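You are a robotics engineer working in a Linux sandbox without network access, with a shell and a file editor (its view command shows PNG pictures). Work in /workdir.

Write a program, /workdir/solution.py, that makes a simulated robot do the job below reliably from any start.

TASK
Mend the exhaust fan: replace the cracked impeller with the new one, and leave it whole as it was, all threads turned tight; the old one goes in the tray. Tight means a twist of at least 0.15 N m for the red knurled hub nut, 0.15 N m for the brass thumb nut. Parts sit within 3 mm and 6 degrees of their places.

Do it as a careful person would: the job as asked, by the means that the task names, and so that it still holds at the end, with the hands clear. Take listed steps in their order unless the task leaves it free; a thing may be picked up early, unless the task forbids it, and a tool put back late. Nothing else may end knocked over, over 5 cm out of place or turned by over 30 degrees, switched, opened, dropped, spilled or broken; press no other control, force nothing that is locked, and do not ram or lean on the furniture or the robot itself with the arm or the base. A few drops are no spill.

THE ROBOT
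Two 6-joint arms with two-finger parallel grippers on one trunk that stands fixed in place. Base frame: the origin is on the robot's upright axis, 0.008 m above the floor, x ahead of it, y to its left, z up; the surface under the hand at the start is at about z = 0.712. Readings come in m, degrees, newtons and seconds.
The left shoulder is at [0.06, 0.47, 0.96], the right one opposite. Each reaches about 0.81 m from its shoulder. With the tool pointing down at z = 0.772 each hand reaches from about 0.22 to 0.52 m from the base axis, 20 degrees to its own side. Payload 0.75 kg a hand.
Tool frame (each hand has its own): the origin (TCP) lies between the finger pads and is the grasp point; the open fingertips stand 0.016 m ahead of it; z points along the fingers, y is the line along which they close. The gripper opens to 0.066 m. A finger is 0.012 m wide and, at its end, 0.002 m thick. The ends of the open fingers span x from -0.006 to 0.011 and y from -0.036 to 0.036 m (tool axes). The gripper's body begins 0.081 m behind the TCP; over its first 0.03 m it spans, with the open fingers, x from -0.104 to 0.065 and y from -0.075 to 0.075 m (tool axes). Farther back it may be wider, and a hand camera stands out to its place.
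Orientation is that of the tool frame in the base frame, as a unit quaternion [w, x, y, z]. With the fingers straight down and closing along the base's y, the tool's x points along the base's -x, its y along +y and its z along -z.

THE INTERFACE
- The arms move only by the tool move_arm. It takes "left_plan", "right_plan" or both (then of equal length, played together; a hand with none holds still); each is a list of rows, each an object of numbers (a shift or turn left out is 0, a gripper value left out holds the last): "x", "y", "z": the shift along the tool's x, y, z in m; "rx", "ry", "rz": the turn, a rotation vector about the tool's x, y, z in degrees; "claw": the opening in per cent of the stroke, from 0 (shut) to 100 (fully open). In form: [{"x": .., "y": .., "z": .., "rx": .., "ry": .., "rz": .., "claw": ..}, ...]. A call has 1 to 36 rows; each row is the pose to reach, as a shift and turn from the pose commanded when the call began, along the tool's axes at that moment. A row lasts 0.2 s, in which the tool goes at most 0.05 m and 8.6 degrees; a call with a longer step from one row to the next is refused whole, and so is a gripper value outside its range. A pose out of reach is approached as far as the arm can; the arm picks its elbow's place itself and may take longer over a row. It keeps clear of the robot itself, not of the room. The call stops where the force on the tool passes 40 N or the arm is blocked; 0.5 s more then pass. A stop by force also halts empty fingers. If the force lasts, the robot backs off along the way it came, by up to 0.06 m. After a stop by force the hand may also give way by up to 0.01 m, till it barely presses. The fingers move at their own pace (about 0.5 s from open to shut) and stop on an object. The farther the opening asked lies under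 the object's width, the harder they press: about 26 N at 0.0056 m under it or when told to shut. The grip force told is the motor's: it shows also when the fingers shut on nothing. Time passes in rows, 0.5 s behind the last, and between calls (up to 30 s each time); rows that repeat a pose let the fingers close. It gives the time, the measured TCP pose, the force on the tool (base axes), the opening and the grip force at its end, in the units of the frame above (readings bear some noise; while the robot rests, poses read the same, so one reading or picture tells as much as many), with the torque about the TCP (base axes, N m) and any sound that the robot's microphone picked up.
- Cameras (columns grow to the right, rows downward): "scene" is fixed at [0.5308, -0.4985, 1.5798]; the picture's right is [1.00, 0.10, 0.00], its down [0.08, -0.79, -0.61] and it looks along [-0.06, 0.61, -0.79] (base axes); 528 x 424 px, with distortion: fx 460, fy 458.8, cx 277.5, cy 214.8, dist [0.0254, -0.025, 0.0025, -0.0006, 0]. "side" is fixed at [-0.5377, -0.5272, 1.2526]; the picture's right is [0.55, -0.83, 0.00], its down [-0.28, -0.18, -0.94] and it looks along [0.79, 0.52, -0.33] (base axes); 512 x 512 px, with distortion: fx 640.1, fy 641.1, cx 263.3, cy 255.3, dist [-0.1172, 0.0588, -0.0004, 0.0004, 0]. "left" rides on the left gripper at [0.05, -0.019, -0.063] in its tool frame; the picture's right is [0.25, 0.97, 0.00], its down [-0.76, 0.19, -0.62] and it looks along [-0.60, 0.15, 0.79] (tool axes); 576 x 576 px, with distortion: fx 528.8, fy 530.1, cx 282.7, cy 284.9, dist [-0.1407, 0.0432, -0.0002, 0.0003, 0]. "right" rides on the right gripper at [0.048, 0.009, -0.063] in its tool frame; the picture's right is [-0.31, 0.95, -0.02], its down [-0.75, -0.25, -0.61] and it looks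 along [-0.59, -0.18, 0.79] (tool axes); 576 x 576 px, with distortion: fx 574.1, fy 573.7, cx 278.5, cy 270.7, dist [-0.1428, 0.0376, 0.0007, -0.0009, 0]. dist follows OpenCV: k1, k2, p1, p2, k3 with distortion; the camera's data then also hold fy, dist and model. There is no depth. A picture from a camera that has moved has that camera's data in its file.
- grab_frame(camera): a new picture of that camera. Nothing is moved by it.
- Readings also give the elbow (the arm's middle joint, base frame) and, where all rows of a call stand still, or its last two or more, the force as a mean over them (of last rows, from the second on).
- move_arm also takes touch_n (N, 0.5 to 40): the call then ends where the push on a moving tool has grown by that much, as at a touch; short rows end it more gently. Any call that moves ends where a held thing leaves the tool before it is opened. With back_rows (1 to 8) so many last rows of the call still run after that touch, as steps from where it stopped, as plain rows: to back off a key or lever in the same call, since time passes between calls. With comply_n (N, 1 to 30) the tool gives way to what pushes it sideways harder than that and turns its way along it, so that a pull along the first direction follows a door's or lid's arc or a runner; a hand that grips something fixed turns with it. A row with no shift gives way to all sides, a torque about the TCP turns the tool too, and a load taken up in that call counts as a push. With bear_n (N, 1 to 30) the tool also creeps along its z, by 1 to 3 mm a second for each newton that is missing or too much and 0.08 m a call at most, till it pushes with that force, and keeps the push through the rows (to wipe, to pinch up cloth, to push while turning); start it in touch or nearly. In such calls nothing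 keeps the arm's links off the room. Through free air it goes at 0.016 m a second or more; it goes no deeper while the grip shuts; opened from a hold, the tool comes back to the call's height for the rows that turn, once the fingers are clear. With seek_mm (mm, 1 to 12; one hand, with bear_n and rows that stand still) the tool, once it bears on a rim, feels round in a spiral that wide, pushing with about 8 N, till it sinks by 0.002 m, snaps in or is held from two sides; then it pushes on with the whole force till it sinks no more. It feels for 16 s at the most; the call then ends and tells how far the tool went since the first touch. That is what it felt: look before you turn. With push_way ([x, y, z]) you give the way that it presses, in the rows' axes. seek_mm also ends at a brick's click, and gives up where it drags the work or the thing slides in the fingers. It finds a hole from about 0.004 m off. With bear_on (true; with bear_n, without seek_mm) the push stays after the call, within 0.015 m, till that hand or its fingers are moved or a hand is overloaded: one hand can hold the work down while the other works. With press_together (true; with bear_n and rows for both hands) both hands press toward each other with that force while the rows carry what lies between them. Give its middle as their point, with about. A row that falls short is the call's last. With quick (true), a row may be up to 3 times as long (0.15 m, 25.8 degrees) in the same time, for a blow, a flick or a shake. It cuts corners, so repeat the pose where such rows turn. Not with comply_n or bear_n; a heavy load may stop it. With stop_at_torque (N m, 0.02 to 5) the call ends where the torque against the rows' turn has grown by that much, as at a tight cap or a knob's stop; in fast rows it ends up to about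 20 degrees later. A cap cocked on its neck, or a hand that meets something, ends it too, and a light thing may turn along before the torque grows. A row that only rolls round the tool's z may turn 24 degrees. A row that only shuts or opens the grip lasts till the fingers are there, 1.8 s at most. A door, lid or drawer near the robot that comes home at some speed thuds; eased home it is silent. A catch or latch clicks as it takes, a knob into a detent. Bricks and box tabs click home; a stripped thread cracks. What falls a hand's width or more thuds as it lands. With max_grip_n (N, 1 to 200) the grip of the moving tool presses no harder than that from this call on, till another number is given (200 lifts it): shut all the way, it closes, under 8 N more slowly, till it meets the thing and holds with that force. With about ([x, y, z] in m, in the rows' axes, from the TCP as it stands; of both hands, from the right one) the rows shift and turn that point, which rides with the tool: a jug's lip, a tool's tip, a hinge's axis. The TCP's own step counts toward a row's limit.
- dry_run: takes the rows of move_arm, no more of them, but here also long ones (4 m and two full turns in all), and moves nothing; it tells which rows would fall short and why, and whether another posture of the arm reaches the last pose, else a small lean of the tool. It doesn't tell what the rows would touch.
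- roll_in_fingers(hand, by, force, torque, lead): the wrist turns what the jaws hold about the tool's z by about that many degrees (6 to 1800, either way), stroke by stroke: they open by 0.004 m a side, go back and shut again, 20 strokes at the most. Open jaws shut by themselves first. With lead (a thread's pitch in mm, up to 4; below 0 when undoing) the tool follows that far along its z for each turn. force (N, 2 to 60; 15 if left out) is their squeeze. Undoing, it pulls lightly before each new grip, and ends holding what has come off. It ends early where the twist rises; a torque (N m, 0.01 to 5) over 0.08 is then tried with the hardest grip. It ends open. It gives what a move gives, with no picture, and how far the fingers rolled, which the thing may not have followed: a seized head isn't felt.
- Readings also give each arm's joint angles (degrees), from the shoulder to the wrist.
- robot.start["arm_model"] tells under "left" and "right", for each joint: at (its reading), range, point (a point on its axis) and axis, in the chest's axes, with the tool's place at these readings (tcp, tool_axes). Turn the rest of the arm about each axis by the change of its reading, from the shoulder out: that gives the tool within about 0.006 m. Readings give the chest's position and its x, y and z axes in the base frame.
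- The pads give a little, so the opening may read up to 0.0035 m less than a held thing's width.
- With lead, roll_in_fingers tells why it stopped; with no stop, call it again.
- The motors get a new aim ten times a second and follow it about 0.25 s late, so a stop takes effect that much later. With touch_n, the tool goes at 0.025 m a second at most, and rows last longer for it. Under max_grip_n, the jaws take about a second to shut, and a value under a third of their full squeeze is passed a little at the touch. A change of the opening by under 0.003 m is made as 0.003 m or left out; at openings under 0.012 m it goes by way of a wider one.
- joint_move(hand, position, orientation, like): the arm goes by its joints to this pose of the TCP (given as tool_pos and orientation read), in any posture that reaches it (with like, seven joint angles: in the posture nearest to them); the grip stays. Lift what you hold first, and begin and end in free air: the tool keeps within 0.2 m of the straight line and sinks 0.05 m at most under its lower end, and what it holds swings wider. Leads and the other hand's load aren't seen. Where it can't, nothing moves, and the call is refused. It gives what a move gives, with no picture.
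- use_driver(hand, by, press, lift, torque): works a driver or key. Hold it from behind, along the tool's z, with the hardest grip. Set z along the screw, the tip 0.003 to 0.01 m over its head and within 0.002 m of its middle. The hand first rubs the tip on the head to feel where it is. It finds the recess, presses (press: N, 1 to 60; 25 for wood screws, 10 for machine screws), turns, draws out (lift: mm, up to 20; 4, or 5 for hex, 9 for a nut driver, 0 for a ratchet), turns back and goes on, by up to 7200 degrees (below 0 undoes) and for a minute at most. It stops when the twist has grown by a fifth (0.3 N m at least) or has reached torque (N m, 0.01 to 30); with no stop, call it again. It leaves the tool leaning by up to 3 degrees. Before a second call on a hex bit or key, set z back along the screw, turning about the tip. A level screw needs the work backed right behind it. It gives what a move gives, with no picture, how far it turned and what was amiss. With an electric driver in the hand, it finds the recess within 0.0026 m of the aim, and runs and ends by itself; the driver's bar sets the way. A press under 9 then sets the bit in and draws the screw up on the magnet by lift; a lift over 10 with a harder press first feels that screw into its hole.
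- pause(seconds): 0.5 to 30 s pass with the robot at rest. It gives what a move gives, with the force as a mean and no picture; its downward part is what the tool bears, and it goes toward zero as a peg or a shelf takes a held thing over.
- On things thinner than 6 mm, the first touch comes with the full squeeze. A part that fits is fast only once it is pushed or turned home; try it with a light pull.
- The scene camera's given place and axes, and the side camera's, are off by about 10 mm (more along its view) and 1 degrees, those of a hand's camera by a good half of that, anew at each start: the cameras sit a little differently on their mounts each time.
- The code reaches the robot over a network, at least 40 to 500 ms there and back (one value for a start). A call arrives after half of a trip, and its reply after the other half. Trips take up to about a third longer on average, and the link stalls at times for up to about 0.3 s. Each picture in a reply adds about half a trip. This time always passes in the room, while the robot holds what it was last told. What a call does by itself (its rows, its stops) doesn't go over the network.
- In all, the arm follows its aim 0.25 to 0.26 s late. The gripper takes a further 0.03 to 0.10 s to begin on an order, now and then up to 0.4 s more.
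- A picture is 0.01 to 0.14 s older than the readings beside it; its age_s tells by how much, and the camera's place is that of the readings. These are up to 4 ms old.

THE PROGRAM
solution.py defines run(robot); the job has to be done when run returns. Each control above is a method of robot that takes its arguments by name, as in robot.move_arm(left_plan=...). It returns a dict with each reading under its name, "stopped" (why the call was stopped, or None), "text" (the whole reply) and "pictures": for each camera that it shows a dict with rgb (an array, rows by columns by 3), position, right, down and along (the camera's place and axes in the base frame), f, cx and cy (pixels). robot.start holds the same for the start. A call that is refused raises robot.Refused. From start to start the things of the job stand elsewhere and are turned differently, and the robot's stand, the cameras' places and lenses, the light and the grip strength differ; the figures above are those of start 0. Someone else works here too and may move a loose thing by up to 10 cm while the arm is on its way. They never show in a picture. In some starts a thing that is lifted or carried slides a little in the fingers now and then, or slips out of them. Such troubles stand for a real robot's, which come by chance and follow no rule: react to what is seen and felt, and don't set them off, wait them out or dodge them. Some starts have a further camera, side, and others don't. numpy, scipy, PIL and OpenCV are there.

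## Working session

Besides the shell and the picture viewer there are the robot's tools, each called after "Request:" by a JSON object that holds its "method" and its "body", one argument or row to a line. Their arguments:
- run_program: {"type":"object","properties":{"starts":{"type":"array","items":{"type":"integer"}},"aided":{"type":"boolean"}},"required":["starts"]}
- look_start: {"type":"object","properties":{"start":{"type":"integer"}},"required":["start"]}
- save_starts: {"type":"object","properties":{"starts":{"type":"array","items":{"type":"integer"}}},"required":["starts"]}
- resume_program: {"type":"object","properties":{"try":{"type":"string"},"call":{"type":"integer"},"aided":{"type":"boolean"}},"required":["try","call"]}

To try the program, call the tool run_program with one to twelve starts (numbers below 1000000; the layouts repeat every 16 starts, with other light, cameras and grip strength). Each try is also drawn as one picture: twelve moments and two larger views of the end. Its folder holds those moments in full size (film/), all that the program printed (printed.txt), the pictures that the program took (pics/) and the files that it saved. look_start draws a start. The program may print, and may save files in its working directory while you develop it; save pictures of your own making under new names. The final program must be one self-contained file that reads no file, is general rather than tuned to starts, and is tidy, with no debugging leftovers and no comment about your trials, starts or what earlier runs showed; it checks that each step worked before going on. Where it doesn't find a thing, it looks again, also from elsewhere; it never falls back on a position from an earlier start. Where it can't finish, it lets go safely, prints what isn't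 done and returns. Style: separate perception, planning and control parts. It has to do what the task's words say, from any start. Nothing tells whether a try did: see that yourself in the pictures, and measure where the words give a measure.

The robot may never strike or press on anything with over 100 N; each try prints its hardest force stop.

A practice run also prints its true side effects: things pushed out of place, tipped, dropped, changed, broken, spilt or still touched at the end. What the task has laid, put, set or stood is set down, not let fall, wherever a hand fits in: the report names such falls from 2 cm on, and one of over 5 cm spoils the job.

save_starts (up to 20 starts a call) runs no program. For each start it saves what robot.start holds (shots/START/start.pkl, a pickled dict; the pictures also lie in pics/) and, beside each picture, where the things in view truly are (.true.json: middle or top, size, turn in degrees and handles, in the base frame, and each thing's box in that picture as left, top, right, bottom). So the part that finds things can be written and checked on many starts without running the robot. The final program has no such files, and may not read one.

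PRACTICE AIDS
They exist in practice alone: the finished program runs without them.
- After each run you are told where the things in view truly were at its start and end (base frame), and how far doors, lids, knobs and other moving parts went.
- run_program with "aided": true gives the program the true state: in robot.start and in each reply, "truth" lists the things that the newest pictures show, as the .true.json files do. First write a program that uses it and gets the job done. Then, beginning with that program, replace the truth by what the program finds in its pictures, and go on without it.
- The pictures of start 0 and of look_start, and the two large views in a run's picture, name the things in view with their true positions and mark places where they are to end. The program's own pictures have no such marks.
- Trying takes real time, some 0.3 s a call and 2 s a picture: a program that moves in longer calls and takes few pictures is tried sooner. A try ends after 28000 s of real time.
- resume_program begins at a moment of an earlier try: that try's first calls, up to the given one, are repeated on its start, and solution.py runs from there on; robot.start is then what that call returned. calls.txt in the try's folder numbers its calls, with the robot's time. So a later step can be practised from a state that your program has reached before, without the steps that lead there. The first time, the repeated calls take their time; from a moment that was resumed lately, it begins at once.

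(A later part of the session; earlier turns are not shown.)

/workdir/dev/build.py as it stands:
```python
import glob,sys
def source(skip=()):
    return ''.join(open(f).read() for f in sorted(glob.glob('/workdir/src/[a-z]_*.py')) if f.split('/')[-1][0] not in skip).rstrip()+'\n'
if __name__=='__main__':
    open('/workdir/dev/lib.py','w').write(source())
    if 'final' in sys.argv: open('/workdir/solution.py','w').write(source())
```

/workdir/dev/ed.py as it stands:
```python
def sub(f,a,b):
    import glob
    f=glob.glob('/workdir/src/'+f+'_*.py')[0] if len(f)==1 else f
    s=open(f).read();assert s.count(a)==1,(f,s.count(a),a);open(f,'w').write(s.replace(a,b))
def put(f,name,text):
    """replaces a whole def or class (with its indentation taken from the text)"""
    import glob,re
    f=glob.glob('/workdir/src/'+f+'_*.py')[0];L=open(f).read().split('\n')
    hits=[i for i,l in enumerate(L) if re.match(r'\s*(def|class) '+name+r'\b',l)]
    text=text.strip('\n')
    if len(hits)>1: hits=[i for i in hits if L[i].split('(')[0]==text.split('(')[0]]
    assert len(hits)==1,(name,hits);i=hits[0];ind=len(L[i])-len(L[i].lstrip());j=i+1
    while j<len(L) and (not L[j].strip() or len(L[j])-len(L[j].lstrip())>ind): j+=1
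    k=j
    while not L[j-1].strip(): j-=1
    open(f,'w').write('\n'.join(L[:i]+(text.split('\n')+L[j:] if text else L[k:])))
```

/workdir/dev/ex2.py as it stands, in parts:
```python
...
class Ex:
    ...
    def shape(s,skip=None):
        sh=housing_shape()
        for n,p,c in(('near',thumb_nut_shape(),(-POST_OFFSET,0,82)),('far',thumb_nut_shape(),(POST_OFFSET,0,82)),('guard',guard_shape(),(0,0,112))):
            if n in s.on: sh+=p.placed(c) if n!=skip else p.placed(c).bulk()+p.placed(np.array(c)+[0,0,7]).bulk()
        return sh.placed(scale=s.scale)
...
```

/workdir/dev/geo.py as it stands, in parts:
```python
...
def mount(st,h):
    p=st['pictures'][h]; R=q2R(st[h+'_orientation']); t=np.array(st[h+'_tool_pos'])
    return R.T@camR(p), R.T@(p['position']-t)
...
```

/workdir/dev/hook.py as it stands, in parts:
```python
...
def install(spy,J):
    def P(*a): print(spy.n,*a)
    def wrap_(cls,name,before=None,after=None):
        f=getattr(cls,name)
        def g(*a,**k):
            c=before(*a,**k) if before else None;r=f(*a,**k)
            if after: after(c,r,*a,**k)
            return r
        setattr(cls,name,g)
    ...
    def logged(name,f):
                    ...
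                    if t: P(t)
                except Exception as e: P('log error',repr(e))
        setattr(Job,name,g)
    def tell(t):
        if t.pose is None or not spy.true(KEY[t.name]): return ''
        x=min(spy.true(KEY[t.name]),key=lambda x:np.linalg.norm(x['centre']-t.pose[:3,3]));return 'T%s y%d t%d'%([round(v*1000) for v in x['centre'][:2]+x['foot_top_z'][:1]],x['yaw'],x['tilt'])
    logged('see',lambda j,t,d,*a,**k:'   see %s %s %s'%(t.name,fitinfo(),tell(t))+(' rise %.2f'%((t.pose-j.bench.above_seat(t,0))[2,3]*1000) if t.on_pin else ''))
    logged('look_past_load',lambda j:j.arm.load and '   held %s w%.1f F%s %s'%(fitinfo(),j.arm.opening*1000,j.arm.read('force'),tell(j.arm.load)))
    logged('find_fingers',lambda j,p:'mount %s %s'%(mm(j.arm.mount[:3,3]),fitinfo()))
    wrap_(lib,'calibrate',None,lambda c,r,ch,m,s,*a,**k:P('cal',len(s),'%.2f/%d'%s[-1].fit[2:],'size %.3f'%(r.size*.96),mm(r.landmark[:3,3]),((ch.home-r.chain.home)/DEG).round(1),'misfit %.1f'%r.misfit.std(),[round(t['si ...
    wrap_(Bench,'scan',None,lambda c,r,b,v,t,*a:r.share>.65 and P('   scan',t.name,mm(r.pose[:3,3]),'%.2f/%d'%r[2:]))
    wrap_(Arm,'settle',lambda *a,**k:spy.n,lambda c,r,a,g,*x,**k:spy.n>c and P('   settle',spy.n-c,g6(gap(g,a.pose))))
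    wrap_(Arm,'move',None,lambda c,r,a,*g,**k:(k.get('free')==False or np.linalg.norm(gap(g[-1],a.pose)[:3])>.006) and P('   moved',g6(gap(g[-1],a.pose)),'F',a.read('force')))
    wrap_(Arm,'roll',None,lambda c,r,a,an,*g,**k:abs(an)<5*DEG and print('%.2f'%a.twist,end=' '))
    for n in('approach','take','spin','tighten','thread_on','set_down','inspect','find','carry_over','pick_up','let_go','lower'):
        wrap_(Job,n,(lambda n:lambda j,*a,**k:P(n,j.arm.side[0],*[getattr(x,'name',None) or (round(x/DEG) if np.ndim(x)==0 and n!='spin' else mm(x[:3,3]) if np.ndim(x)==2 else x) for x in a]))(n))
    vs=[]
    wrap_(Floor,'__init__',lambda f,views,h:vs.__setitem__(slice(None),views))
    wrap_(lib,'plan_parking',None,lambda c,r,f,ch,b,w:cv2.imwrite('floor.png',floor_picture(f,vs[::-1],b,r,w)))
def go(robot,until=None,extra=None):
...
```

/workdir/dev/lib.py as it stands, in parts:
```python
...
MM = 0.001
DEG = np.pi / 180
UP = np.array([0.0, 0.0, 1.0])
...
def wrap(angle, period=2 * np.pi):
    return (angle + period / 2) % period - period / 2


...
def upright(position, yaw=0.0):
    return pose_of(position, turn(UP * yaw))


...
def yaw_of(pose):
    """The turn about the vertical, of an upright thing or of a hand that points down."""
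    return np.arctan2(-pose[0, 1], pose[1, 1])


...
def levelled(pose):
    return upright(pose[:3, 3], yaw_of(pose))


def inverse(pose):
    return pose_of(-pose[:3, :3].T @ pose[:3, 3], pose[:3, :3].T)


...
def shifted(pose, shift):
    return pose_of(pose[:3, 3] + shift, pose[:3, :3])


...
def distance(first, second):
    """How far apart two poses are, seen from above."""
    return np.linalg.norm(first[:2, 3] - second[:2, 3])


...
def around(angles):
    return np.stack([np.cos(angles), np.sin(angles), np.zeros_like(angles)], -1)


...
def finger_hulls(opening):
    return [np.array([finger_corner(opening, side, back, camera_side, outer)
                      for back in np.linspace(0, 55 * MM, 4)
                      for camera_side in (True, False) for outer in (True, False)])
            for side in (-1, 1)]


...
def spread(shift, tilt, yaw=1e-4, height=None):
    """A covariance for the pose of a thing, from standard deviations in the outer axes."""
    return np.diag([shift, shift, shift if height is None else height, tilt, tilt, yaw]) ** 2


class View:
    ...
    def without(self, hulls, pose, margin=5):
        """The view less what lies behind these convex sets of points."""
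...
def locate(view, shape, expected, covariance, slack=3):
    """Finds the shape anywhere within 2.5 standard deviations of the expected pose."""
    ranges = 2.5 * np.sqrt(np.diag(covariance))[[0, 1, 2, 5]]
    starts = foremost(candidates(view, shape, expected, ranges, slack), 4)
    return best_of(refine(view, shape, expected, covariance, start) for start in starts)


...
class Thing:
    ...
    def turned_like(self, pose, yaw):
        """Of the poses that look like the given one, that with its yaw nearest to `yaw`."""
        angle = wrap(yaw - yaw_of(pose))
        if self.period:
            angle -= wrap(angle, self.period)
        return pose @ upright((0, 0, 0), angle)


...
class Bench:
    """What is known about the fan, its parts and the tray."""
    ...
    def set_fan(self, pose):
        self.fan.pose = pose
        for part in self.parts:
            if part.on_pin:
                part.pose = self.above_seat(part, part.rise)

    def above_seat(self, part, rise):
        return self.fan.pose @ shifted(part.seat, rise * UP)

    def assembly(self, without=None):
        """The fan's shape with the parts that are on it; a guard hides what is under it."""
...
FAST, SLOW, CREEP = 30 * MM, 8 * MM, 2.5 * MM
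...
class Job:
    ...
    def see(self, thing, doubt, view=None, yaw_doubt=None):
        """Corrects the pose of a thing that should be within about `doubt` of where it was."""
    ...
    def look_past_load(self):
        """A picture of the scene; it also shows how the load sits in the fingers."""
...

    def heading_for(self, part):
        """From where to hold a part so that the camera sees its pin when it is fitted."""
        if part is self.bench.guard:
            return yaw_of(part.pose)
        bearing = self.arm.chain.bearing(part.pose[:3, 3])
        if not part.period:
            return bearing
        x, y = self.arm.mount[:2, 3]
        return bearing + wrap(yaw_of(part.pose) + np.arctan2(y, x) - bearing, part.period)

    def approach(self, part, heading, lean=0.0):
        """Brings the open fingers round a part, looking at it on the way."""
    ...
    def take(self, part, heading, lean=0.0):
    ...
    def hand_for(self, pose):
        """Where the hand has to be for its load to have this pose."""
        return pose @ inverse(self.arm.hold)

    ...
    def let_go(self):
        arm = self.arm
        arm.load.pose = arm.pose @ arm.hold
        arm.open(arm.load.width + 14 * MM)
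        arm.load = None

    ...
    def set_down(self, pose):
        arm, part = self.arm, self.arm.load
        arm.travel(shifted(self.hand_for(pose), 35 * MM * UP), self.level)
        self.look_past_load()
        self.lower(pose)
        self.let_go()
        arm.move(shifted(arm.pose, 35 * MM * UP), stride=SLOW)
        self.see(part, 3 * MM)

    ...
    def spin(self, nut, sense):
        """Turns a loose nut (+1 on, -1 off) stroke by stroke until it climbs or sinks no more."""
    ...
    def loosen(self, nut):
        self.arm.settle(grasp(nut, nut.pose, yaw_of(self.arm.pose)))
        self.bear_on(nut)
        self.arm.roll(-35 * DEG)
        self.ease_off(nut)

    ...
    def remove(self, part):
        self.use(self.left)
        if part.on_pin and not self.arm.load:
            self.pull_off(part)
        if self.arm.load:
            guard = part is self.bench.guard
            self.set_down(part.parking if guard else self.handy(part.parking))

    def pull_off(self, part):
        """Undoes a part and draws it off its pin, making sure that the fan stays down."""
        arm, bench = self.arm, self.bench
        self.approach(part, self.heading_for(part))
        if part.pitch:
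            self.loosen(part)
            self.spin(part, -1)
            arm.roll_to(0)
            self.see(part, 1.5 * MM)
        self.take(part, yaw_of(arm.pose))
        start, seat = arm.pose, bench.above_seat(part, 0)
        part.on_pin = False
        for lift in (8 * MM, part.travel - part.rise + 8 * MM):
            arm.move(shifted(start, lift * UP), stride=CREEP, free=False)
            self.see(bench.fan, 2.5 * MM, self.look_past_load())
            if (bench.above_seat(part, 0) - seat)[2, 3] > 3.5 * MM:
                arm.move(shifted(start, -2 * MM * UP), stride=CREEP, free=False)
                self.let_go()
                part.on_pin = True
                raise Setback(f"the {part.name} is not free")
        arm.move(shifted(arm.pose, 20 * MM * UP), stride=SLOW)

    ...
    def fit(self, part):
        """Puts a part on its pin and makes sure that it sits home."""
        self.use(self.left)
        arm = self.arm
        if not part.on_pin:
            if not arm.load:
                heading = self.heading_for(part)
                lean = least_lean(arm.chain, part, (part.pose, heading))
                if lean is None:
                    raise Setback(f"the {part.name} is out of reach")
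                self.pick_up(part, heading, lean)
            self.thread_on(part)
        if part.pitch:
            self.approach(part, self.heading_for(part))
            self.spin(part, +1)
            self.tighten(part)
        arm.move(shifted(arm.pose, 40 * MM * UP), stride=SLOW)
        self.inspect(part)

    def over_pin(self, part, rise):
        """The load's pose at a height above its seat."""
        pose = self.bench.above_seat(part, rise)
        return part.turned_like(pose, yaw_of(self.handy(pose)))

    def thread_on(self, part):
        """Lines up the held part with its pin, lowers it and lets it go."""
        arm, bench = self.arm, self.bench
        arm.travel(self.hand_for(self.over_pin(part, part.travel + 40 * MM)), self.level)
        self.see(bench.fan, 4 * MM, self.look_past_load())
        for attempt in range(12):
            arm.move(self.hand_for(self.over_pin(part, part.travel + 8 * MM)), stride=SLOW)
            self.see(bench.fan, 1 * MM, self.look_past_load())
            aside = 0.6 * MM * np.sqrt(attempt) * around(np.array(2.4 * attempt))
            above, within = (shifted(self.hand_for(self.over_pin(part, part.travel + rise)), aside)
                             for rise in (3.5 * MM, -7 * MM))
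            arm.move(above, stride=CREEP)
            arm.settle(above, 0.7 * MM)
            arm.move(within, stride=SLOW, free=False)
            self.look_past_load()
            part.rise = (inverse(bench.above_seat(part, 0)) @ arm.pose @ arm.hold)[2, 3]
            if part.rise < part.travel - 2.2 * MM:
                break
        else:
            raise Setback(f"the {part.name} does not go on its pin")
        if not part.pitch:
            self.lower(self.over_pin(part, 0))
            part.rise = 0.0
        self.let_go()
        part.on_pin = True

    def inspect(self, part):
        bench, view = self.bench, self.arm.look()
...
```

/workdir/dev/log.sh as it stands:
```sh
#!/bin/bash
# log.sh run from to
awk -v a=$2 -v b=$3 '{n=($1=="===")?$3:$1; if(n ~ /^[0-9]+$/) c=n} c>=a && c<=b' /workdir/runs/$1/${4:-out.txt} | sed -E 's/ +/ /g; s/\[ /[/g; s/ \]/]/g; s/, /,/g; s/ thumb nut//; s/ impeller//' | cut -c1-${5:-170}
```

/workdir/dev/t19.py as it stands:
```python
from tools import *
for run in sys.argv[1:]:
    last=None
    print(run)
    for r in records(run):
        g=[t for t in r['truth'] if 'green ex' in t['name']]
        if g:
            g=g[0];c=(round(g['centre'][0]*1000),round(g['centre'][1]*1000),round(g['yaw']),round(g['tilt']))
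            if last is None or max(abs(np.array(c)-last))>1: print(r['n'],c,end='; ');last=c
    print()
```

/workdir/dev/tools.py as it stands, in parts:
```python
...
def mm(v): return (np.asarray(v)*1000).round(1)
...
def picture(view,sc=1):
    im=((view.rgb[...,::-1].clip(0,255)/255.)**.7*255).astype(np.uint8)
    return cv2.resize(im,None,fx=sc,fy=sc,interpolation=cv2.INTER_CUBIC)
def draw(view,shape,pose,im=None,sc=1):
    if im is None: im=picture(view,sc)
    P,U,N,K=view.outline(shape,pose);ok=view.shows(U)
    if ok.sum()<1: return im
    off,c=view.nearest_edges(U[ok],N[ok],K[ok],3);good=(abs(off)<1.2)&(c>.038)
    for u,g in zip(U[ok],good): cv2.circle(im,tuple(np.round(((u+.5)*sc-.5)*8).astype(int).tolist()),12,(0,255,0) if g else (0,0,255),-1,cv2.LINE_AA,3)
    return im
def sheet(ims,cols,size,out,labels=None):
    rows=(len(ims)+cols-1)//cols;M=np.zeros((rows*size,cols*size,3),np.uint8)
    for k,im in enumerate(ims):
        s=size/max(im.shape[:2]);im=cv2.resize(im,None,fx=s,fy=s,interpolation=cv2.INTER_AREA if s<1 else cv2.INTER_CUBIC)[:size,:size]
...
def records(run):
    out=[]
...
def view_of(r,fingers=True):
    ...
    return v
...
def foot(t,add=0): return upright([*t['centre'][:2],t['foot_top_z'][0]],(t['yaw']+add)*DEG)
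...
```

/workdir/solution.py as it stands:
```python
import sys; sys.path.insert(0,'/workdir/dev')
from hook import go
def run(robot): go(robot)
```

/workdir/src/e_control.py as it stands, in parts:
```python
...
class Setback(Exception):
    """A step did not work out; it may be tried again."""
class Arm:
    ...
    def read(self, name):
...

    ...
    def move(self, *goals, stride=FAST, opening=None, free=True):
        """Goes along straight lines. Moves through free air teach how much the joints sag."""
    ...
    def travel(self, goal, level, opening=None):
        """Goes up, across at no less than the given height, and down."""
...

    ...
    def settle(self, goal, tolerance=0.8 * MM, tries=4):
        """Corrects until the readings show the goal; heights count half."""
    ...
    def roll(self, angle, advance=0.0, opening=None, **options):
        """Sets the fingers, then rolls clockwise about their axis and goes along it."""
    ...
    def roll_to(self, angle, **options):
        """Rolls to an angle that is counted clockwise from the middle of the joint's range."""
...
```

```bash
cd /workdir && cat >> dev/tools.py <<'E'
KEY={'near thumb nut':'thumb','far thumb nut':'thumb','guard':'guard','hub nut':'hub','collar':'collar','cracked impeller':'cracked','new impeller':'new imp','fan':'green ex','tray':'tray'}
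def bench_of(r):
    s=r['state'];b=Bench(s['scale']);b.table=s['table'];load=None
    for t in b.parts+[b.fan,b.tray]:
        t.pose,t.on_pin,t.rise,t.seat=s['things'][t.name]
        if t.name==s['load']: load=t
    return b,load,s['hold']
def true_of(r,t,near=None):
    c=[x for x in r['truth'] if KEY[t.name] in x['name']]
    return min(c,key=lambda x:np.linalg.norm(x['centre']-(t.pose if near is None else near)[:3,3])) if c else None
E
cat > dev/t20.py <<'E'
from tools import *
ims=[];lab=[]
for run in sys.argv[1:]:
  for r in records(run):
    if not r['state'] or not r['state']['load'] or r['n']>412 and '018' in run: continue
    b,load,hold=bench_of(r)
    if not load.pitch or distance(r['pose'],b.above_seat(load,0))>.02: continue
    v=view_of(r);f=locate(v,load.shape,r['pose']@hold,spread(1.5*MM,2*DEG),4);v2=v.without(load.shape.hulls,f.pose)
    g=locate(v2,b.assembly(),levelled(b.fan.pose),spread(2*MM,.5*DEG,1*DEG),4);b.set_fan(g.pose)
    rel=inverse(b.above_seat(load,0))@f.pose;T=true_of(r,load,r['pose']);F=true_of(r,b.fan)
    tr=inverse(b.fan.turned_like(foot(F,45),yaw_of(g.pose))@load.seat)@foot(T)
    print(run[-3:],r['n'],load.name[:4],mm(rel[:3,3]),'true',mm(tr[:3,3]),'travel',mm(load.travel),'%.2f/%d %.2f/%d'%(*f[2:],*g[2:]),'sd',mm(np.sqrt(f.covariance[2,2])),mm(np.sqrt(g.covariance[2,2])))
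    ims.append(draw(v2,b.assembly(),g.pose,draw(v,load.shape,f.pose)));lab.append(r['n'])
sheet([ims[k] for k in (2,8,11,13,17,18)],3,440,'a.png',[lab[k] for k in (2,8,11,13,17,18)])
E
cd dev; python t20.py 018_start12 017_start12 017_start2 017_start8
```

```text
t12 379 hub  [-1.7 -2.  49.8] true [-1.7 -1.5 50.5] travel 9.3 0.92/33 0.82/191 sd 0.2 0.1
t12 381 hub  [ 0.3 -0.6 18.7] true [ 0.   0.  18.5] travel 9.3 0.91/32 0.86/159 sd 0.2 0.1
t12 387 hub  [ 0.  -0.2  6.9] true [0.  0.  6.5] travel 9.3 0.78/28 0.85/117 sd 0.3 0.1
t12 389 hub  [ 3.2  1.7 15.2] true [ 3.   2.  14.5] travel 9.3 0.86/31 0.84/154 sd 0.2 0.1
t12 392 hub  [-0.  0.  7.] true [0.  0.  6.5] travel 9.3 0.75/27 0.84/120 sd 0.3 0.1
t12 394 hub  [ 0.5 -0.2 18.1] true [ 0.   0.  17.5] travel 9.3 0.72/26 0.83/147 sd 0.3 0.1
t12 398 hub  [-0.2 -0.4  7.5] true [0.  0.  6.5] travel 9.3 0.69/25 0.80/115 sd 0.3 0.1
t12 400 hub  [ 3.4  0.9 16.3] true [ 4.   1.4 15.5] travel 9.3 0.70/26 0.81/138 sd 0.2 0.1
t12 403 hub  [ 2.1  2.8 10.8] true [2.7 3.2 9.5] travel 9.3 0.78/28 0.80/129 sd 0.2 0.1
t12 405 hub  [ 0.1  0.3 17.2] true [ 0.4  0.9 15.5] travel 9.3 0.77/27 0.80/136 sd 0.2 0.1
t12 409 hub  [-0.1 -0.2  7.5] true [0.  0.  6.5] travel 9.3 0.71/25 0.78/116 sd 0.2 0.1
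t12 411 hub  [-0.5 -0.6  7.8] true [ 0.9 -0.5  7.5] travel 9.3 0.60/21 0.83/119 sd 0.3 0.1
t12 103 near [-1.  -0.  13.5] true [-1.4 -0.6 14.2] travel 11.2 1.00/45 0.83/147 sd 0.2 0.1
t12 105 near [-1.3  0.1 18.5] true [-2.2 -1.2 19.2] travel 11.2 1.00/45 0.80/172 sd 0.2 0.1
t12 161 far  [-1.9  0.  14.7] true [ 0.2  0.5 13.2] travel 11.2 1.00/45 0.79/50 sd 0.2 1.0
t12 163 far  [-0.7  0.1 18.9] true [ 0.8 -0.3 18.2] travel 11.2 1.00/45 0.82/53 sd 0.2 1.0
t12 239 hub  [-0.6  0.2 14.3] true [-0.4 -0.9 14.5] travel 9.3 0.92/33 0.57/113 sd 0.3 0.1
t12 241 hub  [-1.4 -0.2 16.9] true [-0.4 -0.9 17.5] travel 9.3 0.94/34 0.58/118 sd 0.3 0.1
rt2 107 near [-0.   0.8 13.4] true [-0.9  0.8 14. ] travel 11.1 0.91/39 0.70/59 sd 0.3 0.4
rt2 109 near [ 0.1 -0.1 18.4] true [ 0.   0.3 19. ] travel 11.1 0.93/40 0.74/63 sd 0.3 0.3
rt2 165 far  [-1.1 -1.1 13. ] true [-0.5  0.5 10. ] travel 11.1 0.91/41 0.71/44 sd 0.3 0.8
rt2 167 far  [ 0.4  0.4 22.4] true [ 1.3  1.7 19. ] travel 11.1 0.91/41 0.76/55 sd 0.3 0.7
rt2 241 hub  [-1.7 -0.9 14.1] true [-1.4 -0.4 14.4] travel 9.2 0.91/29 0.95/128 sd 0.3 0.1
rt2 243 hub  [-0.2 -0.1 16.6] true [ 0.   0.  16.4] travel 9.2 0.91/29 0.94/140 sd 0.3 0.1
rt8 96 near [-0.8 -0.  12.4] true [-1.1 -1.  12.4] travel 10.8 1.00/45 0.81/125 sd 0.2 0.1
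rt8 98 near [-0.2 -0.2 17.9] true [-1.1 -1.  18.4] travel 10.8 1.00/45 0.83/143 sd 0.2 0.1
rt8 153 far  [-1.7  0.1 12.4] true [ 0.2  1.1 10.4] travel 10.8 0.96/47 0.91/52 sd 0.2 0.8
rt8 155 far  [-2.6  1.1 19.3] true [ 0.2  1.1 16.4] travel 10.8 0.98/48 0.90/52 sd 0.2 0.9
rt8 230 hub  [-0.4  0.4 12.3] true [ 0.  0. 12.] travel 9.0 0.97/38 0.93/164 sd 0.2 0.1
rt8 232 hub  [-0.6  0.7 14.5] true [-0.4  0.9 15. ] travel 9.0 0.90/36 0.92/165 sd 0.2 0.1
```

View /workdir/v/a.png

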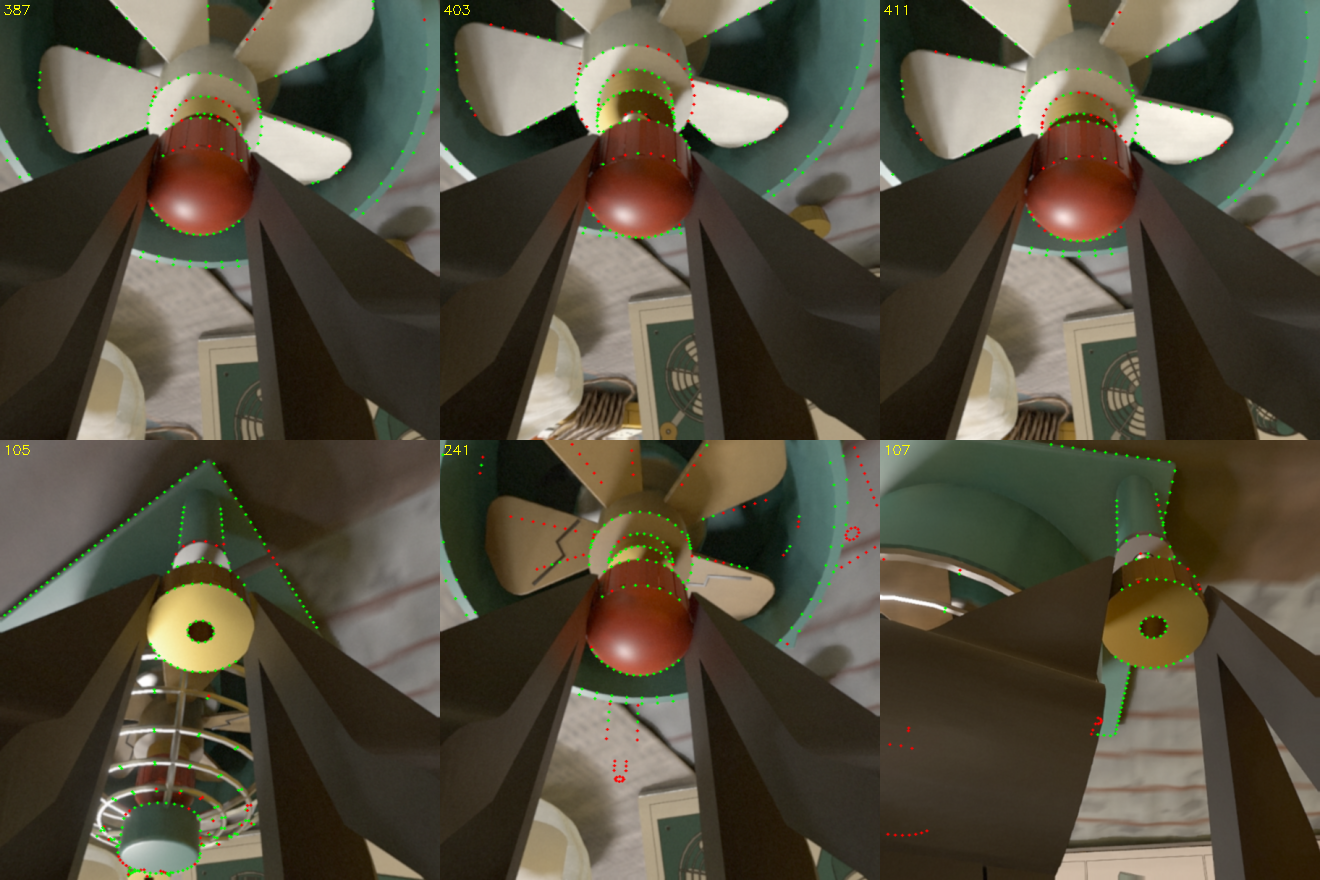

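```bash
cd /workdir/dev && cat > t21.py <<'E'
from tools import *
ims=[];lab=[]
for a in sys.argv[1:]:
  run,*ns=a.split(':')
  for r in records(run):
    if str(r['n']) not in ns: continue
    b,load,hold=bench_of(r)
    v=v2=view_of(r);im=None
    if load:
        f=locate(v,load.shape,r['pose']@hold,spread(1.5*MM,2*DEG,2*DEG if load.period else 1e-4),4);v2=v.without(load.shape.hulls,f.pose);im=draw(v,load.shape,f.pose)
    g=locate(v2,b.assembly(),levelled(b.fan.pose),spread(3*MM,.5*DEG,1*DEG),4)
    im=draw(v2,b.assembly(),g.pose,im);cv2.drawContours(im,cv2.findContours(v.free,1,1)[0],-1,(255,128,0),1)
    ims.append(im);lab.append('%s %d %.2f/%d'%(run[-3:],r['n'],*g[2:]))
sheet(ims,3,440,'a.png',lab)
E
python t21.py 017_start12:161 017_start2:107:167:119 017_start8:155:108
```

```text
(no output)
```

View /workdir/v/a.png

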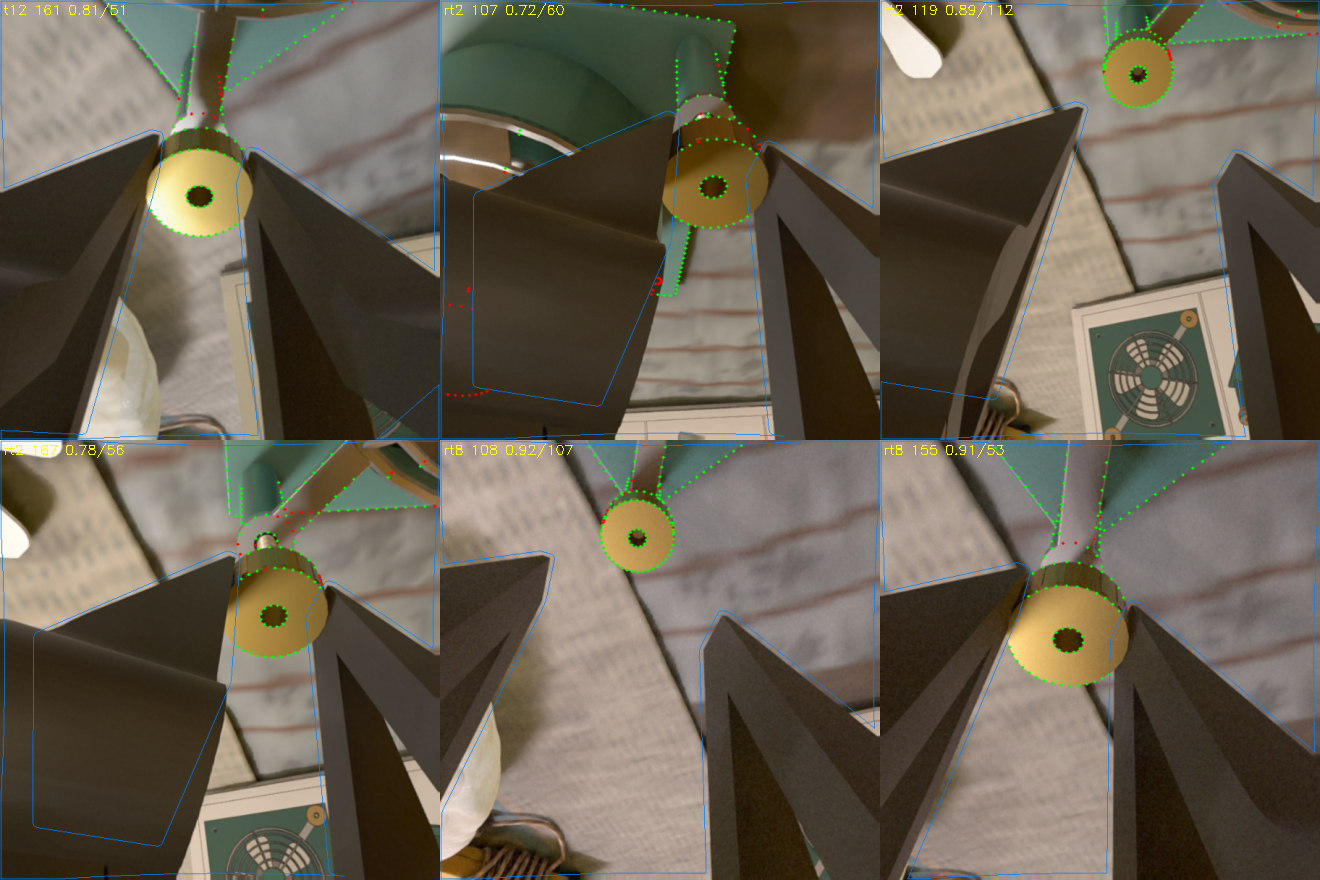

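```bash
cd /workdir && python - <<'E'
import sys;sys.path.insert(0,'dev')
from ed import *
sub('b','np.linspace(0, 55 * MM, 4)','np.linspace(0, 70 * MM, 5)')
put('f','heading_for','''
    def heading_for(self, part, pose=None):
        """From where to hold a part so that the camera sees much of the fan when it is on its pin."""
        pose = part.pose if pose is None else pose
        bearing = self.arm.chain.bearing(pose[:3, 3])
        if part is self.bench.guard:
            return yaw_of(part.turned_like(pose, bearing))
        if part.period:
            x, y = self.arm.mount[:2, 3]
            return bearing + wrap(yaw_of(pose) + np.arctan2(y, x) - bearing, part.period)
        if part.seat[0, 3] and distance(pose, self.bench.above_seat(part, 0)) < 10 * MM:
            x, y = (self.bench.fan.pose - pose)[:2, 3]
            return bearing + np.clip(wrap(np.arctan2(y, x) - bearing), -155 * DEG, 150 * DEG)
        return bearing
''')
put('f','pull_off','''
    def offset_from_seat(self, doubt):
        """How far the load is beside its pin and above its seat, both seen in one picture."""
        arm, bench = self.arm, self.bench
        self.see(bench.fan, doubt, self.look_past_load())
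        x, y, z = (inverse(bench.above_seat(arm.load, 0)) @ arm.pose @ arm.hold)[:3, 3]
        return np.hypot(x, y), z

    def unscrewing(self, hand):
        """The hand's pose, turned back a little if it holds a nut, lest the thread catch."""
        return hand @ upright((0, 0, 0), -12 * DEG * bool(self.arm.load.pitch))

    def pull_off(self, part):
        """Undoes a part and draws it off its pin, making sure that the fan stays down."""
        arm, heading = self.arm, self.heading_for(part)
        self.approach(part, heading)
        if part.pitch:
            self.loosen(part)
            self.spin(part, -1)
            arm.roll(wrap(yaw_of(arm.pose) - heading - np.pi + 10 * DEG) + np.pi - 10 * DEG - 2 * np.pi)
            self.see(part, 1.5 * MM)
        self.take(part, heading)
        start, lift = arm.pose, 14 * MM
        goal = self.unscrewing(start)
        part.on_pin = False
        while part.rise < part.travel + 3 * MM:
            goal = shifted(goal, lift * UP)
            arm.move(goal, stride=CREEP, free=False)
            rise = self.offset_from_seat(2.5 * MM)[1]
            if rise < part.rise + 4 * MM:
                arm.move(shifted(start, -2 * MM * UP), stride=CREEP, free=False)
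                self.let_go()
                part.on_pin = True
                raise Setback(f"the {part.name} is not free")
            part.rise, lift = rise, part.travel - rise + 12 * MM
''')
sub('f','''            arm.roll(wrap(yaw_of(arm.pose) - heading - np.pi + 10 * DEG) + np.pi - 10 * DEG - 2 * np.pi)
''','''            arm.roll_to(wrap(arm.chain.bearing(part.pose[:3, 3]) - heading))
''')
sub('f','''        self.approach(part, heading)
        if part.pitch:
            self.loosen(part)''','''        self.approach(part, arm.chain.bearing(part.pose[:3, 3]) if part.pitch else heading)
        if part.pitch:
            self.loosen(part)''')
sub('f','''        self.take(part, heading)
        start, lift''','''        self.take(part, yaw_of(arm.pose))
        start, lift''')
put('f','over_pin','''
    def over_pin(self, rise, heading):
        """The hand's pose, headed about that way, with its load at a height above the seat."""
        part = self.arm.load
        pose = self.bench.above_seat(part, rise)
        yaw = yaw_of(pose) + heading - yaw_of(self.hand_for(pose))
        return self.hand_for(part.turned_like(pose, yaw))
''')
put('f','thread_on','''
    def thread_on(self, part):
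        """Lines up the held part with its pin, lowers it and lets it go."""
        arm = self.arm
        heading = self.heading_for(part, self.bench.above_seat(part, 0))
        arm.travel(self.over_pin(part.travel + 35 * MM, heading), self.level)
        self.offset_from_seat(4 * MM)
        for attempt in range(12):
            arm.move(self.unscrewing(self.over_pin(part.travel + 9 * MM, heading)), stride=SLOW)
            self.offset_from_seat(1.5 * MM)
            aside = 0.6 * MM * np.sqrt(attempt) * around(np.array(2.4 * attempt))
            above, within = (shifted(self.over_pin(part.travel + rise, heading), aside)
                             for rise in (3.5 * MM, -6 * MM))
            arm.move(above, stride=CREEP)
            arm.settle(above, 0.7 * MM)
            arm.move(within, stride=SLOW, free=False)
            beside, part.rise = self.offset_from_seat(1.5 * MM)
            if part.travel - part.rise > 0.8 * (beside + 1 * MM):
                break
        else:
            raise Setback(f"the {part.name} does not go on its pin")
        if not part.pitch:
            self.lower(self.over_pin(0, heading))
            part.rise = 0.0
        self.let_go()
        part.on_pin = True
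''')
put('f','lower','''
    def lower(self, hand):
        """Lowers the hand toward a pose until its load is borne."""
        arm = self.arm
        for depth in np.array([4, 8, 12]) * MM:
            goal = shifted(hand, -depth * UP)
            arm.move(goal, stride=CREEP, free=False)
            if arm.pose[2, 3] - goal[2, 3] > 2.5 * MM:
                return
''')
sub('f','''        self.lower(pose)
''','''        self.lower(self.hand_for(pose))
''')
sub('f','''            self.thread_on(part)
        if part.pitch:
            self.approach(part, self.heading_for(part))
''','''            self.thread_on(part)
        else:
            self.approach(part, self.heading_for(part))
        if part.pitch:
''')
sub('dev/hook.py',"    logged('find_fingers'","    wrap_(Job,'offset_from_seat',None,lambda c,r,j,d:P('   offset',mm(r),'travel',mm(j.arm.load.travel)))\n    logged('find_fingers'")
sub('dev/hook.py',"'let_go','lower'","'let_go','lower','loosen'")
sub('dev/hook.py',"    wrap_(Arm,'roll'","    wrap_(Arm,'press',None,lambda c,r,a,d:P('   press',a.read('force')))\n    wrap_(Arm,'roll'")
E
python dev/build.py && python -c "import sys;sys.path.insert(0,'dev');import hook"
```

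```text
(no output)
```

Request:
{"method": "resume_program", "body": {
  "try": "018_start12",
  "call": 367,
  "aided": true
}}

```text
start 12: the program ran to its end; ended at 1462 s after 336 calls; force stops 0; side effects: fan nut1 is still touched; picture: runs/019_start12/film.png
truly, at the start (base frame, m): new impeller middle [0.35, 0.071, 0.727], turned 52.0 degrees; brass collar middle [0.389, 0.25, 0.776], turned -82.0 degrees; wire guard middle [0.389, 0.25, 0.795], turned -37.0 degrees; red knurled hub nut middle [0.389, 0.25, 0.79], turned -82.0 degrees; brass thumb nut middle [0.312, 0.308, 0.782], turned -82.0 degrees; brass thumb nut middle [0.466, 0.192, 0.782], turned -82.0 degrees; cracked impeller middle [0.389, 0.247, 0.757], turned -82.0 degrees; fan scrap top [0.377, -0.1, 0.716], turned -104.0 degrees; green exhaust fan middle [0.389, 0.25, 0.751], turned -82.0 degrees; tray middle [0.377, -0.1, 0.722], turned -104.0 degrees; batten holder middle [0.549, -0.048, 0.733], turned -88.0 degrees; see-through carrier bag middle [0.575, -0.1, 0.771]; exhaust fan leaflet middle [0.712, 0.334, 0.845], turned -103.0 degrees; wide yellow tape roll middle [0.59, 0.021, 0.743], turned -88.0 degrees; batten holder middle [0.55, -0.117, 0.733], turned -88.0 degrees; screw box middle [0.561, -0.188, 0.731], turned -83.0 degrees
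truly, at the end (base frame, m): new impeller middle [0.354, 0.268, 0.757], turned -173.0 degrees; wire guard middle [0.358, 0.268, 0.795], turned -93.0 degrees; red knurled hub nut middle [0.357, 0.268, 0.791], turned 12.0 degrees; brass thumb nut middle [0.362, 0.364, 0.782], turned -75.0 degrees; brass thumb nut middle [0.353, 0.172, 0.782], turned 99.0 degrees; cracked impeller middle [0.378, -0.105, 0.73], turned -128.0 degrees; fan scrap top [0.377, -0.1, 0.716], turned -104.0 degrees; green exhaust fan middle [0.357, 0.268, 0.751], turned 42.0 degrees; exhaust fan leaflet middle [0.712, 0.334, 0.845], turned -103.0 degrees; lead's lamp holder middle [0.54, -0.334, 0.729], turned 138.0 degrees; lamp holder push bar middle [0.542, -0.337, 0.729], slid to -0.003 (shut -0.003, open 0.003); holder box middle [0.625, -0.424, 0.744], turned -88.0 degrees; wide yellow tape roll middle [0.59, 0.021, 0.743], turned -88.0 degrees; fan plate box middle [0.65, -0.549, 0.768], turned -41.0 degrees; screw box middle [0.561, -0.188, 0.731], turned -83.0 degrees; white cable coil middle [0.652, -0.551, 0.733], turned -89.0 degrees
truly, parts that move: lamp holder push bar slides from -3 (shut) to 3 (open) mm: -3 at the start, -3 to -3 on the way, -3 at the end
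```

```bash
cd /workdir && dev/log.sh 019_start12 373 560 | grep -v " settle" | cut -c1-130 | sed -E 's/\[[-0-9. ]*\] ([01]\.[0-9]*\/)/\1/'; cd dev; python t19.py 019_start12;  grep -E "STEP|Setback|FAIL|FINI|rror|lib.py" ../runs/019*/out.txt
```

```text
373 see hub nut [-0.2 -0.4 -0.2] 0.84/56 T[360,386,712] y50 t0
373 take l hub nut -15 0
378 thread_on l hub nut
380 held [-0.5 0.3 -0.3] 0.92/34 w22.7 F[-1.2 0.7 0.] T[370,252,826] y30 t0
380 see fan [1.4 -3.7 -0.2] 0.81/179 T[373,251,712] y-113 t0
380 offset [2.7 45.1] travel 9.3
382 held [-0.2 -0. 0.3] 0.92/34 w22.7 F[2.3 -0.6 -0.3] T[373,251,798] y42 t4
382 see fan [-0.8 1. 0.1] 0.84/157 T[373,251,712] y-113 t0
382 offset [1.7 18.4] travel 9.3
385 moved [-0.1 -0.2 2.8] [-0.1 -0.1 0.2] F [-3.6 2.3 3.6]
386 held [-0.5 0.4 0.6] 0.78/28 w22.7 F[-3.6 2.3 3.6] T[372,252,787] y31 t0
386 see fan [-0.7 0.4 -0.] 0.87/117 T[372,252,712] y-113 t0
386 offset [0.2 6.7] travel 9.3
386 let_go l
387 spin l hub nut 1
389 see hub nut [-0.7 0.7 0.] 0.82/56 T[373,252,787] y31 t0 rise 6.73
394 see hub nut [0.1 0.9 -1.] 0.81/55 T[373,253,786] y62 t0 rise 5.69
397 see hub nut [-0.2 -1. -0.8] 0.78/53 T[372,252,786] y91 t0 rise 4.87
400 see hub nut [0.3 0.7 -0.8] 0.76/52 T[373,253,785] y122 t0 rise 4.08
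403 see hub nut [0.2 -0.3 -1.1] 0.82/56 T[373,253,784] y154 t0 rise 3.02
407 see hub nut [-0.3 0.4 -0.8] 0.72/49 T[373,253,783] y-176 t0 rise 2.22
411 see hub nut [0.8 0.4 -1.] 0.74/50 T[373,254,782] y-143 t0 rise 1.20
414 see hub nut [0.1 -0.2 -0.9] 0.72/49 T[373,253,781] y44 t0 rise 0.32
418 see hub nut [1.4 0.9 0.1] 0.75/51 T[375,254,781] y39 t0 rise 0.39
418 tighten l hub nut
420 see hub nut [0.9 -0.3 0.] 0.73/49 T[375,254,781] y39 t0 rise 0.41
-0.02 425 press [-3.4 5. 11.4]
0.18 0.12 0.08 0.04 -0.09 0.17 0.26 0.41 434 press [-2. 0.7 0.5]
436 inspect l hub nut
437 see hub nut [0.1 -0.3 0.4] 0.85/60 T[375,254,781] y34 t0 rise 0.80
437 see fan [3. 2. 0.1] 0.65/102 T[375,254,712] y64 t0
=== STEP 438 fit the guard (182s)
438 pick_up l guard -30 0
438 approach l guard -30 0
440 see guard [0. 0.2 -0.3] 0.89/187 T[452,563,711] y-30 t0
442 see guard [-0.1 -0.2 0.2] 0.87/185 T[452,563,711] y-30 t0
444 see guard [0.1 0.1 -0.2] 0.83/156 T[452,563,711] y-30 t0
444 take l guard -30 0
446 thread_on l guard
448 held [0.1 0.1 0.1] 0.73/122 w28.8 F[-0.8 1.6 -1.1] T[375,256,821] y-70 t0
448 see fan [-0.7 -0.1 0.1] 0.71/77 T[375,254,712] y64 t0
448 offset [2.7 50.8] travel 15.0
450 held [0. 0. 0.] 0.76/127 w28.8 F[-2.2 1.7 -1.4] T[376,253,796] y-71 t0
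450 see fan [0.5 0.6 -0.1] 0.72/67 T[375,254,712] y64 t0
450 offset [1.1 25.4] travel 15.0
453 moved [0.5 -0.6 0.7] [-0. 0. -0.] F [-1.3 0.6 -1.6]
454 held [0.7 0.2 -1.] 0.69/117 w28.8 F[-1.3 0.6 -1.6] T[376,254,779] y-71 t1
454 see fan [-0.1 -0.5 -0.1] 0.66/61 T[375,254,712] y64 t0
454 offset [1.2 8.9] travel 15.0
454 lower l [375.7 255.5 828.3]
455 moved [0.9 -0.5 3.] [-0.1 -0.2 -0.2] F [-1.4 1.4 10.]
455 let_go l
457 inspect l guard
458 see guard [-0.9 0.4 1.1] 0.87/185 T[376,254,771] y-70 t0 rise 0.08
458 see fan [0.1 -0.2 0.1] 1.00/45 T[375,254,712] y64 t0
=== STEP 459 fit the far (219s)
459 pick_up l far -20 0
459 approach l far -20 0
461 see far [-0.2 0.2 0.] 0.97/74 T[518,301,712] y-87 t0
463 see far [0.2 -0.2 -0.] 0.95/72 T[518,301,712] y-87 t0
465 see far [-0.1 -0.1 -0.5] 0.92/70 T[518,301,712] y-87 t0
465 take l far -20 0
469 moved [-2.9 1.4 -5.1] [0.4 0.5 -0.1] F [-1.3 0.5 -1.1]
469 thread_on l far
472 held [-0.2 -0. 0.2] 0.93/42 w22.1 F[-1.6 0.3 -0.9] T[428,392,712] y-77 t0
472 see fan [-0.4 0.2 0.7] 0.77/204 T[375,254,712] y64 t0
472 offset [0.9 47.5] travel 11.2
474 held [0. 0. 0.] 0.93/42 w22.1 F[1.8 -1.7 -0.4] T[428,392,712] y-77 t0
474 see fan [0.2 -0.3 -0.6] 0.82/133 T[375,254,712] y64 t0
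474 offset [1. 21.1] travel 11.2
477 moved [1.7 -1.7 6.8] [-0.5 -0.6 0.] F [-1.2 2.1 8.2]
478 held [0. 0. -0.] 0.96/43 w22.1 F[-1.2 2.1 8.2] T[428,392,712] y-77 t0
478 see fan [0.3 -0. -0.2] 0.81/139 T[375,254,712] y64 t0
478 offset [2.8 11.8] travel 11.2
480 held [0. 0. 0.1] 1.00/45 w22.1 F[2.4 -1.1 -1.] T[428,392,712] y-77 t0
480 see fan [-0.2 0.1 0.4] 0.82/134 T[375,254,712] y64 t0
480 offset [1.3 17.7] travel 11.2
486 moved [0.3 -0.1 1.5] [-0.1 -0. 0.] F [-2.6 1.6 3.1]
487 held [-0. -0. -0.1] 0.96/43 w22.1 F[-2.6 1.6 3.1] T[428,392,712] y-77 t0
487 see fan [0.3 0. -0.2] 0.80/132 T[375,254,712] y64 t0
487 offset [0.3 6.6] travel 11.2
487 let_go l
488 spin l far 1
490 see far [-0. 0.2 -0.1] 0.83/63 T[407,163,781] y42 t0 rise 6.58
493 see far [0.6 1.4 -0.8] 0.91/69 T[408,165,780] y83 t0 rise 5.76
498 see far [1.9 0.5 -0.8] 0.91/69 T[410,165,779] y129 t0 rise 4.96
503 see far [1.5 0.4 -0.8] 0.86/65 T[411,166,778] y174 t0 rise 4.12
507 see far [1.9 0.7 -0.6] 0.87/66 T[413,166,777] y-141 t0 rise 3.48
511 see far [1. 0.4 -0.9] 0.92/70 T[414,167,777] y-96 t0 rise 2.58
514 see far [-0.6 0. -0.9] 0.93/71 T[413,167,776] y-51 t0 rise 1.69
517 see far [-0.9 -1.2 -0.9] 0.87/66 T[412,166,775] y-6 t0 rise 0.74
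Setback: stopped in row 16 (left hand): the held thing left the tool; the commanded pose is now the measured one.
521 moved [1. -0.5 6.] [-0.7 -0.9 0.1] F [1.1 -0.9 -1.5]
522 approach l far 110
526 see fan [-5.9 9.5 -0.] 0.80/293 T[370,263,712] y62 t0
528 see far [-0.2 0.1 -0.5] 0.92/70 T[397,172,774] y124 t0 rise 0.22
530 see far [-0.2 -0.1 -0.2] 0.91/70 T[397,172,774] y124 t0 rise 0.01
530 spin l far 1
532 see far [0.1 -0.1 0.] 0.88/67 T[397,172,774] y124 t0 rise 0.05
Setback: stopped in row 14 (left hand): the held thing left the tool; the commanded pose is now the measured one.
537 moved [2.6 -1.6 6.2] [-0.6 -0.8 -0.] F [1.3 -1.2 -0.1]
538 approach l far 107
542 see fan [-3.7 -8.4 -0.1] 0.78/295 T[366,255,712] y57 t0
544 see far [0.2 -0.3 -0.1] 0.92/70 T[386,161,774] y119 t0 rise -0.05
546 see far [-0.1 0.2 -0.1] 0.88/67 T[386,161,774] y119 t0 rise -0.10
546 spin l far 1
548 see far [0.1 0. -0.1] 0.86/65 T[386,161,774] y119 t0 rise -0.17
Setback: stopped in row 16 (left hand): the held thing left the tool; the commanded pose is now the measured one.
552 approach l far 103
556 see fan [-5.1 4.4 -0.] 0.80/292 T[361,260,712] y54 t0
558 see far [0.1 0. -0.1] 0.91/70 T[375,165,774] y114 t0 rise -0.32
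560 see far [-0.1 -0. 0.] 0.91/69 T[375,165,774] y114 t0 rise -0.29
560 spin l far 1
019_start12
369 (372, 254, -113, 0); 380 (373, 251, -113, 0); 394 (373, 253, -114, 0); 397 (372, 252, 147, 0); 400 (373, 253, 75, 0); 407 (373, 253, 71, 0); 411 (373, 254, 68, 0); 418 (375, 254, 64, 0); 498 (377, 255, 65, 0); 507 (379, 256, 66, 0); 526 (370, 263, 62, 0); 542 (366, 255, 57, 0); 556 (361, 260, 54, 0); 565 (359, 261, 52, 0); 627 (359, 263, 52, 0); 647 (361, 263, 51, 0); 654 (354, 266, 57, 0); 666 (355, 274, 52, 0); 678 (358, 282, 46, 0); 691 (365, 281, 41, 0); 
=== STEP 367 fit the hub nut (0s)
=== STEP 438 fit the guard (182s)
=== STEP 459 fit the far thumb nut (219s)
Setback: stopped in row 16 (left hand): the held thing left the tool; the commanded pose is now the measured one.
Setback: stopped in row 14 (left hand): the held thing left the tool; the commanded pose is now the measured one.
Setback: stopped in row 16 (left hand): the held thing left the tool; the commanded pose is now the measured one.
=== STEP 593 fit the near thumb nut (525s)
Setback: stopped in row 16 (left hand): the held thing left the tool; the commanded pose is now the measured one.
Setback: stopped in row 6 (left hand): the held thing left the tool; the commanded pose is now the measured one.
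Setback: stopped in row 7 (left hand): the held thing left the tool; the commanded pose is now the measured one.
Setback: stopped in row 9 (left hand): the held thing left the tool; the commanded pose is now the measured one.
Setback: stopped in row 14 (left hand): the held thing left the tool; the commanded pose is now the measured one.
FAILED fit the near thumb nut
```

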